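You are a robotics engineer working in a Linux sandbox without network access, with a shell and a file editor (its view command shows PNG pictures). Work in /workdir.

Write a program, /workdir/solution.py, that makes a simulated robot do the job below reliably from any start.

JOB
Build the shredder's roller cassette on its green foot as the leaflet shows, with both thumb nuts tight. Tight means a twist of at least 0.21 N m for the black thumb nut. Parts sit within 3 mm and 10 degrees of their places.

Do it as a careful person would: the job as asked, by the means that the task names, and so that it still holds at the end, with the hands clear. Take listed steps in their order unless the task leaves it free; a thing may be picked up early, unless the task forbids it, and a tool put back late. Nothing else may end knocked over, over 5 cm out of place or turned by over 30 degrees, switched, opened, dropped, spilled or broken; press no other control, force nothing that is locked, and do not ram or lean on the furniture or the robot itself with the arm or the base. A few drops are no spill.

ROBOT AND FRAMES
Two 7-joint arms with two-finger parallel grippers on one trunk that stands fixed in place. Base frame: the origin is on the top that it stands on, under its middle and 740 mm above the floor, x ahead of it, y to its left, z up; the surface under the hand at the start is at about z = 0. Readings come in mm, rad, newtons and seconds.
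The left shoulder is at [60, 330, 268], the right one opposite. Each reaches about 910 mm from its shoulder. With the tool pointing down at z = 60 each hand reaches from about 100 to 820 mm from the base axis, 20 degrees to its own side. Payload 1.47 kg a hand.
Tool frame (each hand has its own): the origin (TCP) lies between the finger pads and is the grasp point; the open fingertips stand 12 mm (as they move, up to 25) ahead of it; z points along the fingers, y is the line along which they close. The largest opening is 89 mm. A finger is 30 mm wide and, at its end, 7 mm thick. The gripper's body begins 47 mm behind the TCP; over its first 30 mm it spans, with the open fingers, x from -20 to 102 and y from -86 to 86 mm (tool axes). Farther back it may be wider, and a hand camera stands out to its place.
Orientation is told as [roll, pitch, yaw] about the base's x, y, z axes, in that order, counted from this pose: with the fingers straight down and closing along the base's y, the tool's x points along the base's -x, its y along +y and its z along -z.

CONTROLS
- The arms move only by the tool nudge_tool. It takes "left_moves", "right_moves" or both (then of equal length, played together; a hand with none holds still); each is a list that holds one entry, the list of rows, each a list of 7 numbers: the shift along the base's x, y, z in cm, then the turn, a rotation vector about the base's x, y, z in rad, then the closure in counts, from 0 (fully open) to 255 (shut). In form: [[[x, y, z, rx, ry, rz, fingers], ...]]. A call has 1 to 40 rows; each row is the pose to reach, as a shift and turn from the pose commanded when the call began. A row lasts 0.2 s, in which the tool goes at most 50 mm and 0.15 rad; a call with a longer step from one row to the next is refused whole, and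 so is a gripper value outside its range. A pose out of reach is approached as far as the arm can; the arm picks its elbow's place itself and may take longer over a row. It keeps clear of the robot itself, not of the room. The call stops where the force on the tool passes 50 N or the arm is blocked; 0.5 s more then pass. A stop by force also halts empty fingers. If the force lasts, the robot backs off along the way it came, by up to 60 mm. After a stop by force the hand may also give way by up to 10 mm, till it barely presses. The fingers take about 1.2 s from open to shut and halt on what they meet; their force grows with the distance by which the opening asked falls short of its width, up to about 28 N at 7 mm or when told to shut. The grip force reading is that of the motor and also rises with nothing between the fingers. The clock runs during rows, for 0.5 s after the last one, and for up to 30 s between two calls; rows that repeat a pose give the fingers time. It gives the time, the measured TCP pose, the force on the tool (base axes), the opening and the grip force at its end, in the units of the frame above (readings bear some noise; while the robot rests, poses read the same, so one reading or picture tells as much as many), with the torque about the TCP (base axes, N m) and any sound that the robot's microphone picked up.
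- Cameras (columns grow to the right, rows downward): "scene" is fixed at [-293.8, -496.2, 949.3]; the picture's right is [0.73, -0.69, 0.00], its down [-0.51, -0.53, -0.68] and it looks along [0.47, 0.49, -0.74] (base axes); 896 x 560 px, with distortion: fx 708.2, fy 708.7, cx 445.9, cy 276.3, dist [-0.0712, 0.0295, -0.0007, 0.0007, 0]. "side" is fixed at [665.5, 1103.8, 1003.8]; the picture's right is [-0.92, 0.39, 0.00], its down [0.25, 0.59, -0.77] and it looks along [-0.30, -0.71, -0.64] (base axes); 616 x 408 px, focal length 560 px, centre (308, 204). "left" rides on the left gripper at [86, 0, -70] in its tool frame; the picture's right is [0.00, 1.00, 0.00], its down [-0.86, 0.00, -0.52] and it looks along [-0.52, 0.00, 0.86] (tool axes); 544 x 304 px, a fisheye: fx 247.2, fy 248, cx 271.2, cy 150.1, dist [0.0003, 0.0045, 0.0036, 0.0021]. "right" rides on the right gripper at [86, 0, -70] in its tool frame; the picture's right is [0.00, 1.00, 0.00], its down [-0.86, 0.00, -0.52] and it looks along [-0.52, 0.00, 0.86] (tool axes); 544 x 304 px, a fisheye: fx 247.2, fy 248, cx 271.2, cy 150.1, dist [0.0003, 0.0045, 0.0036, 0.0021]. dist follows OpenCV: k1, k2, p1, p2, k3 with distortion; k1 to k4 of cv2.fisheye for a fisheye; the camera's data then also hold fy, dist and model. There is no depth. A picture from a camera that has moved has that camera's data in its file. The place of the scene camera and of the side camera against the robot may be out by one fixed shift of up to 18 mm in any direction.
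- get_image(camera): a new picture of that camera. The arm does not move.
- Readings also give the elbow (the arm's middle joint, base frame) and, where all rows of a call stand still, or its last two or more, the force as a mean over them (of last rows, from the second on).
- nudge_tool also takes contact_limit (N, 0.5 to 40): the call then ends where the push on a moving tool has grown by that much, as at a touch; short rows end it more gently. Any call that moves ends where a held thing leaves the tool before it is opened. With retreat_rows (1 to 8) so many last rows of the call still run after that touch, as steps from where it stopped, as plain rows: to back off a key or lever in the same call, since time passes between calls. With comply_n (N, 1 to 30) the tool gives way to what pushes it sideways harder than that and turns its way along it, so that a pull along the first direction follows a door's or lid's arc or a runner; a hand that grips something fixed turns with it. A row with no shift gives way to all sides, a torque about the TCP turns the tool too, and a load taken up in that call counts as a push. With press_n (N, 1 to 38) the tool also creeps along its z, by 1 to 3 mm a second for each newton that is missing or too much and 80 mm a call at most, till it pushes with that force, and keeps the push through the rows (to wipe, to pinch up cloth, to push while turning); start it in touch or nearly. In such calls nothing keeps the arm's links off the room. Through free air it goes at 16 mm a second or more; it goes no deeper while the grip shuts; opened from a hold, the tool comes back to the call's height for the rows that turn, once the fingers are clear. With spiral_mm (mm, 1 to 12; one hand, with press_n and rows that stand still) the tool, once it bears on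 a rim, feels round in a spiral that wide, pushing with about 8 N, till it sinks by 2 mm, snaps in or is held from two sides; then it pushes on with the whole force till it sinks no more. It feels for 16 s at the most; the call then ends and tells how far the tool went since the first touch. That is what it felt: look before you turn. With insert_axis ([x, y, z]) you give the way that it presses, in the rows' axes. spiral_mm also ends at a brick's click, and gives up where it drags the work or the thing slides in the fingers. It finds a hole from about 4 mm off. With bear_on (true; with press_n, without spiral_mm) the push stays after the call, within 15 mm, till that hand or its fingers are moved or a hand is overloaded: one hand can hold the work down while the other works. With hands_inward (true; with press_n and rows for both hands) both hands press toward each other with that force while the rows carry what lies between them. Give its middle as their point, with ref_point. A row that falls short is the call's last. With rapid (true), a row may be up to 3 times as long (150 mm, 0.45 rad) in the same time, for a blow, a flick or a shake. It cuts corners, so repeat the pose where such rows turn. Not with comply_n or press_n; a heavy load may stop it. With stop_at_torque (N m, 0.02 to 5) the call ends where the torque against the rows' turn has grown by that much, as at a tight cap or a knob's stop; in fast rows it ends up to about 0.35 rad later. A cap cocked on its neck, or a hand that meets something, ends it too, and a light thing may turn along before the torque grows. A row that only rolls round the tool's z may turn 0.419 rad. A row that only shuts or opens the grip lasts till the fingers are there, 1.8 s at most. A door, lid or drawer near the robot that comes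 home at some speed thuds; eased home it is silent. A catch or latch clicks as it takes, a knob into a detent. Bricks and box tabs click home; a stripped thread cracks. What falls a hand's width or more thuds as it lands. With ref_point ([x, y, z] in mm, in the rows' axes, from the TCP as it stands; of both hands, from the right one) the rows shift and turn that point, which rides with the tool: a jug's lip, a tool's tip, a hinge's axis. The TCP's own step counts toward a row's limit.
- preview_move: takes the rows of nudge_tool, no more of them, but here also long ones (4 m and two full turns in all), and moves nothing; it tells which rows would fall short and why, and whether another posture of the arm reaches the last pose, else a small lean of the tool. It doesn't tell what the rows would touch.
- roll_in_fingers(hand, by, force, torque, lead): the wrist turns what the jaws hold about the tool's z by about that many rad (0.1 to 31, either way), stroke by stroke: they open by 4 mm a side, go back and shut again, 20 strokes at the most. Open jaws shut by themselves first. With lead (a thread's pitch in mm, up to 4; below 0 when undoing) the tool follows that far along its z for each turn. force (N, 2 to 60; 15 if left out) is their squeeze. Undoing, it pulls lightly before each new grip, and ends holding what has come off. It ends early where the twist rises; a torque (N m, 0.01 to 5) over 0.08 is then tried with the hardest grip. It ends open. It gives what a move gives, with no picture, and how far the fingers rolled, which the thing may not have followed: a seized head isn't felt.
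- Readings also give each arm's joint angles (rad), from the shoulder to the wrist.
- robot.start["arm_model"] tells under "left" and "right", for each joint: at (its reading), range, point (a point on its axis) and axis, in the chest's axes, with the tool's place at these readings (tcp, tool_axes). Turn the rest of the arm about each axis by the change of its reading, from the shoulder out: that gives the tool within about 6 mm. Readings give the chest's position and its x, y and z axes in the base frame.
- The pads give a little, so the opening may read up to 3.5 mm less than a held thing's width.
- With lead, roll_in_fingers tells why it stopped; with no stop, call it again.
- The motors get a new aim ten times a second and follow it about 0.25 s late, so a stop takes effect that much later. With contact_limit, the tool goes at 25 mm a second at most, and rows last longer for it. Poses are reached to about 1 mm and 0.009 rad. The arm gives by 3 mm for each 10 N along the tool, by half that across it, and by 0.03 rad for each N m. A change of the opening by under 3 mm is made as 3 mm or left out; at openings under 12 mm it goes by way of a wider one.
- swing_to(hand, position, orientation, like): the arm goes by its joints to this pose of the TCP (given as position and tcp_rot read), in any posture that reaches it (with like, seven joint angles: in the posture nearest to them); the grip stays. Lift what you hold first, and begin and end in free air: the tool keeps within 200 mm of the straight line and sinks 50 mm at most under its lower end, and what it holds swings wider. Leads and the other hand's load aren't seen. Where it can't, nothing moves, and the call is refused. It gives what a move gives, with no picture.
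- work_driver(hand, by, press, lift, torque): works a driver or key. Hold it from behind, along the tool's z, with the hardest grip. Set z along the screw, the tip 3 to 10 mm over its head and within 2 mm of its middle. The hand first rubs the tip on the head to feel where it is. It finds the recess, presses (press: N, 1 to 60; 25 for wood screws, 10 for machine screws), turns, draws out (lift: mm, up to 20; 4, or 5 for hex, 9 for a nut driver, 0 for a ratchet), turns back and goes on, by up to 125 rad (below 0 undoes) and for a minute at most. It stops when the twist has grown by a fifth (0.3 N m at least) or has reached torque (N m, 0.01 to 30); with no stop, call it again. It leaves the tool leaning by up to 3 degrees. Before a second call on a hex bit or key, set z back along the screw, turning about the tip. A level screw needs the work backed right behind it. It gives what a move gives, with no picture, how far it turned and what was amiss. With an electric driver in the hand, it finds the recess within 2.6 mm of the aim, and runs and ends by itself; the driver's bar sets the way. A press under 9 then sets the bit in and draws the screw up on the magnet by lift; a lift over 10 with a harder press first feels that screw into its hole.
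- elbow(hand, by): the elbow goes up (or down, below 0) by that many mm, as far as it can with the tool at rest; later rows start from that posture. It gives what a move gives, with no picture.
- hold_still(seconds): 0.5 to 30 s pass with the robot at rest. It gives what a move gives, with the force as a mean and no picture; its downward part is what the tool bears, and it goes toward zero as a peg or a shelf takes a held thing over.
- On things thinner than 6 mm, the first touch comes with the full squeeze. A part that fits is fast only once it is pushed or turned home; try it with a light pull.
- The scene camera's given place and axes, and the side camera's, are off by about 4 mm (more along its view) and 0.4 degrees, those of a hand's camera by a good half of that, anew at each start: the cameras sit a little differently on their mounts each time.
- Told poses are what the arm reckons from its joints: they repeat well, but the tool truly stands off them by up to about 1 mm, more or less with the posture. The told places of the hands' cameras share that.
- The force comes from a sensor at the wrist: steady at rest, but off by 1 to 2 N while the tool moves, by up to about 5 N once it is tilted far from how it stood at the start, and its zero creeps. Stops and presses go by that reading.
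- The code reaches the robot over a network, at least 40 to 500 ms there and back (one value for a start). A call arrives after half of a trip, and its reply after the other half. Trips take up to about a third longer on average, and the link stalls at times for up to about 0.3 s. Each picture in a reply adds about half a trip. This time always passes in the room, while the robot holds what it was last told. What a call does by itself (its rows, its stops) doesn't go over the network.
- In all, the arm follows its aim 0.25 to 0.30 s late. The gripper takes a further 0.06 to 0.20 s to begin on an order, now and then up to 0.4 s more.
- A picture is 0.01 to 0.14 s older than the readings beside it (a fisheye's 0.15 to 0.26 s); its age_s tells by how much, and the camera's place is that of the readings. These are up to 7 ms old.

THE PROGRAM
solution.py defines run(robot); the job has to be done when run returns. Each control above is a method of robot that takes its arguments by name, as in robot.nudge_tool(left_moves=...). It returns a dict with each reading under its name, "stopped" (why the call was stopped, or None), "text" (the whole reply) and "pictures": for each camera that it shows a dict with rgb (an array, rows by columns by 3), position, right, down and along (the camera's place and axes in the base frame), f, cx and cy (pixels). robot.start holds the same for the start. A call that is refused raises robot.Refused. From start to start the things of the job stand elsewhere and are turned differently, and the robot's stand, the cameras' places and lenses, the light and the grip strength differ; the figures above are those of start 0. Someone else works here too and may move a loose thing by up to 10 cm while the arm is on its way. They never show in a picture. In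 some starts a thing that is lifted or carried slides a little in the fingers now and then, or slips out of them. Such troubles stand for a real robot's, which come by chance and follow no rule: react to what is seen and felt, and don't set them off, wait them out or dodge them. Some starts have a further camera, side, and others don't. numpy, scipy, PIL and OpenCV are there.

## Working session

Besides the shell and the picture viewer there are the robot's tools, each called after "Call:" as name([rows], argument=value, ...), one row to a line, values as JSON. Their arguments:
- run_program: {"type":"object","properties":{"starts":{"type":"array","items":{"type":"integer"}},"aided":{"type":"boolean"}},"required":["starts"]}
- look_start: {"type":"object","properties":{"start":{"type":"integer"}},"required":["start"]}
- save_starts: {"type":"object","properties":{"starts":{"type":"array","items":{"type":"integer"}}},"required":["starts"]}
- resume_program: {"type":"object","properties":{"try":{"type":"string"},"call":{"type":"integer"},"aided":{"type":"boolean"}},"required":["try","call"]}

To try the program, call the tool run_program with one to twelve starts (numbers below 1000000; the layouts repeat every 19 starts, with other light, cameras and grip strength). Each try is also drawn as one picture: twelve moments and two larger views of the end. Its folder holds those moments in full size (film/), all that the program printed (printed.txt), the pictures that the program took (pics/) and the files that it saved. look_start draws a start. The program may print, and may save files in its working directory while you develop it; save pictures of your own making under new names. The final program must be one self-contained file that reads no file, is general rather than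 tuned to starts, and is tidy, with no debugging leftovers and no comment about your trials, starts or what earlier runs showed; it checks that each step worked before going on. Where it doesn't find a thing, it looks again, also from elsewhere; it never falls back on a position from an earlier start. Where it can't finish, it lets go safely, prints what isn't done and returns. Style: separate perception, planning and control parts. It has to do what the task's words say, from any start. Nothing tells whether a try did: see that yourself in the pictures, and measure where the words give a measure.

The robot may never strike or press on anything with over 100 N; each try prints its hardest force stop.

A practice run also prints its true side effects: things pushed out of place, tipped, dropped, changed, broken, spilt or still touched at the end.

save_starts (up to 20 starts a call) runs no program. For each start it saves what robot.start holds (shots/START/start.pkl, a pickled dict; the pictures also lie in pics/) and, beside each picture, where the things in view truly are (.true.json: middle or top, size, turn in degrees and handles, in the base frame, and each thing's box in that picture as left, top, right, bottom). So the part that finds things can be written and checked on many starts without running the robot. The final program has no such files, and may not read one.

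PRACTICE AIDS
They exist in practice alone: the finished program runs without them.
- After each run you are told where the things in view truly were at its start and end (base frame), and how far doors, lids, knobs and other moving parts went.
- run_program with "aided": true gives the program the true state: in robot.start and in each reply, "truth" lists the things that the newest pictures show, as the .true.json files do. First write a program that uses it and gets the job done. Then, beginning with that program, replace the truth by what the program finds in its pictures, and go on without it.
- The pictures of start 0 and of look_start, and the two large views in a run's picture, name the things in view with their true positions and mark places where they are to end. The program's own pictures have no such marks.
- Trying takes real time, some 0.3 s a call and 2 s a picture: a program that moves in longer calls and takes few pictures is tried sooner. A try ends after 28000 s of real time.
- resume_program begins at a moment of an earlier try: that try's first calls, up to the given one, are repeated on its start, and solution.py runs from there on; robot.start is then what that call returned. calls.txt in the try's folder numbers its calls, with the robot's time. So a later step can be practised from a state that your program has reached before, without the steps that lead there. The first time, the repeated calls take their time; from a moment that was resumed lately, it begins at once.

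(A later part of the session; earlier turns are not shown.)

View /workdir/tmp/g157.png

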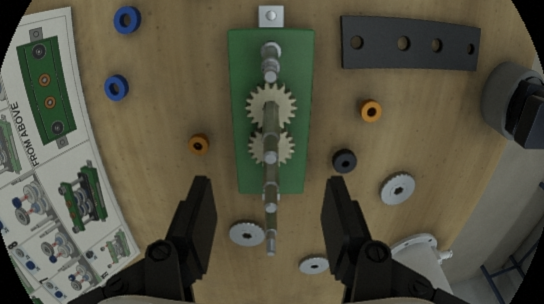

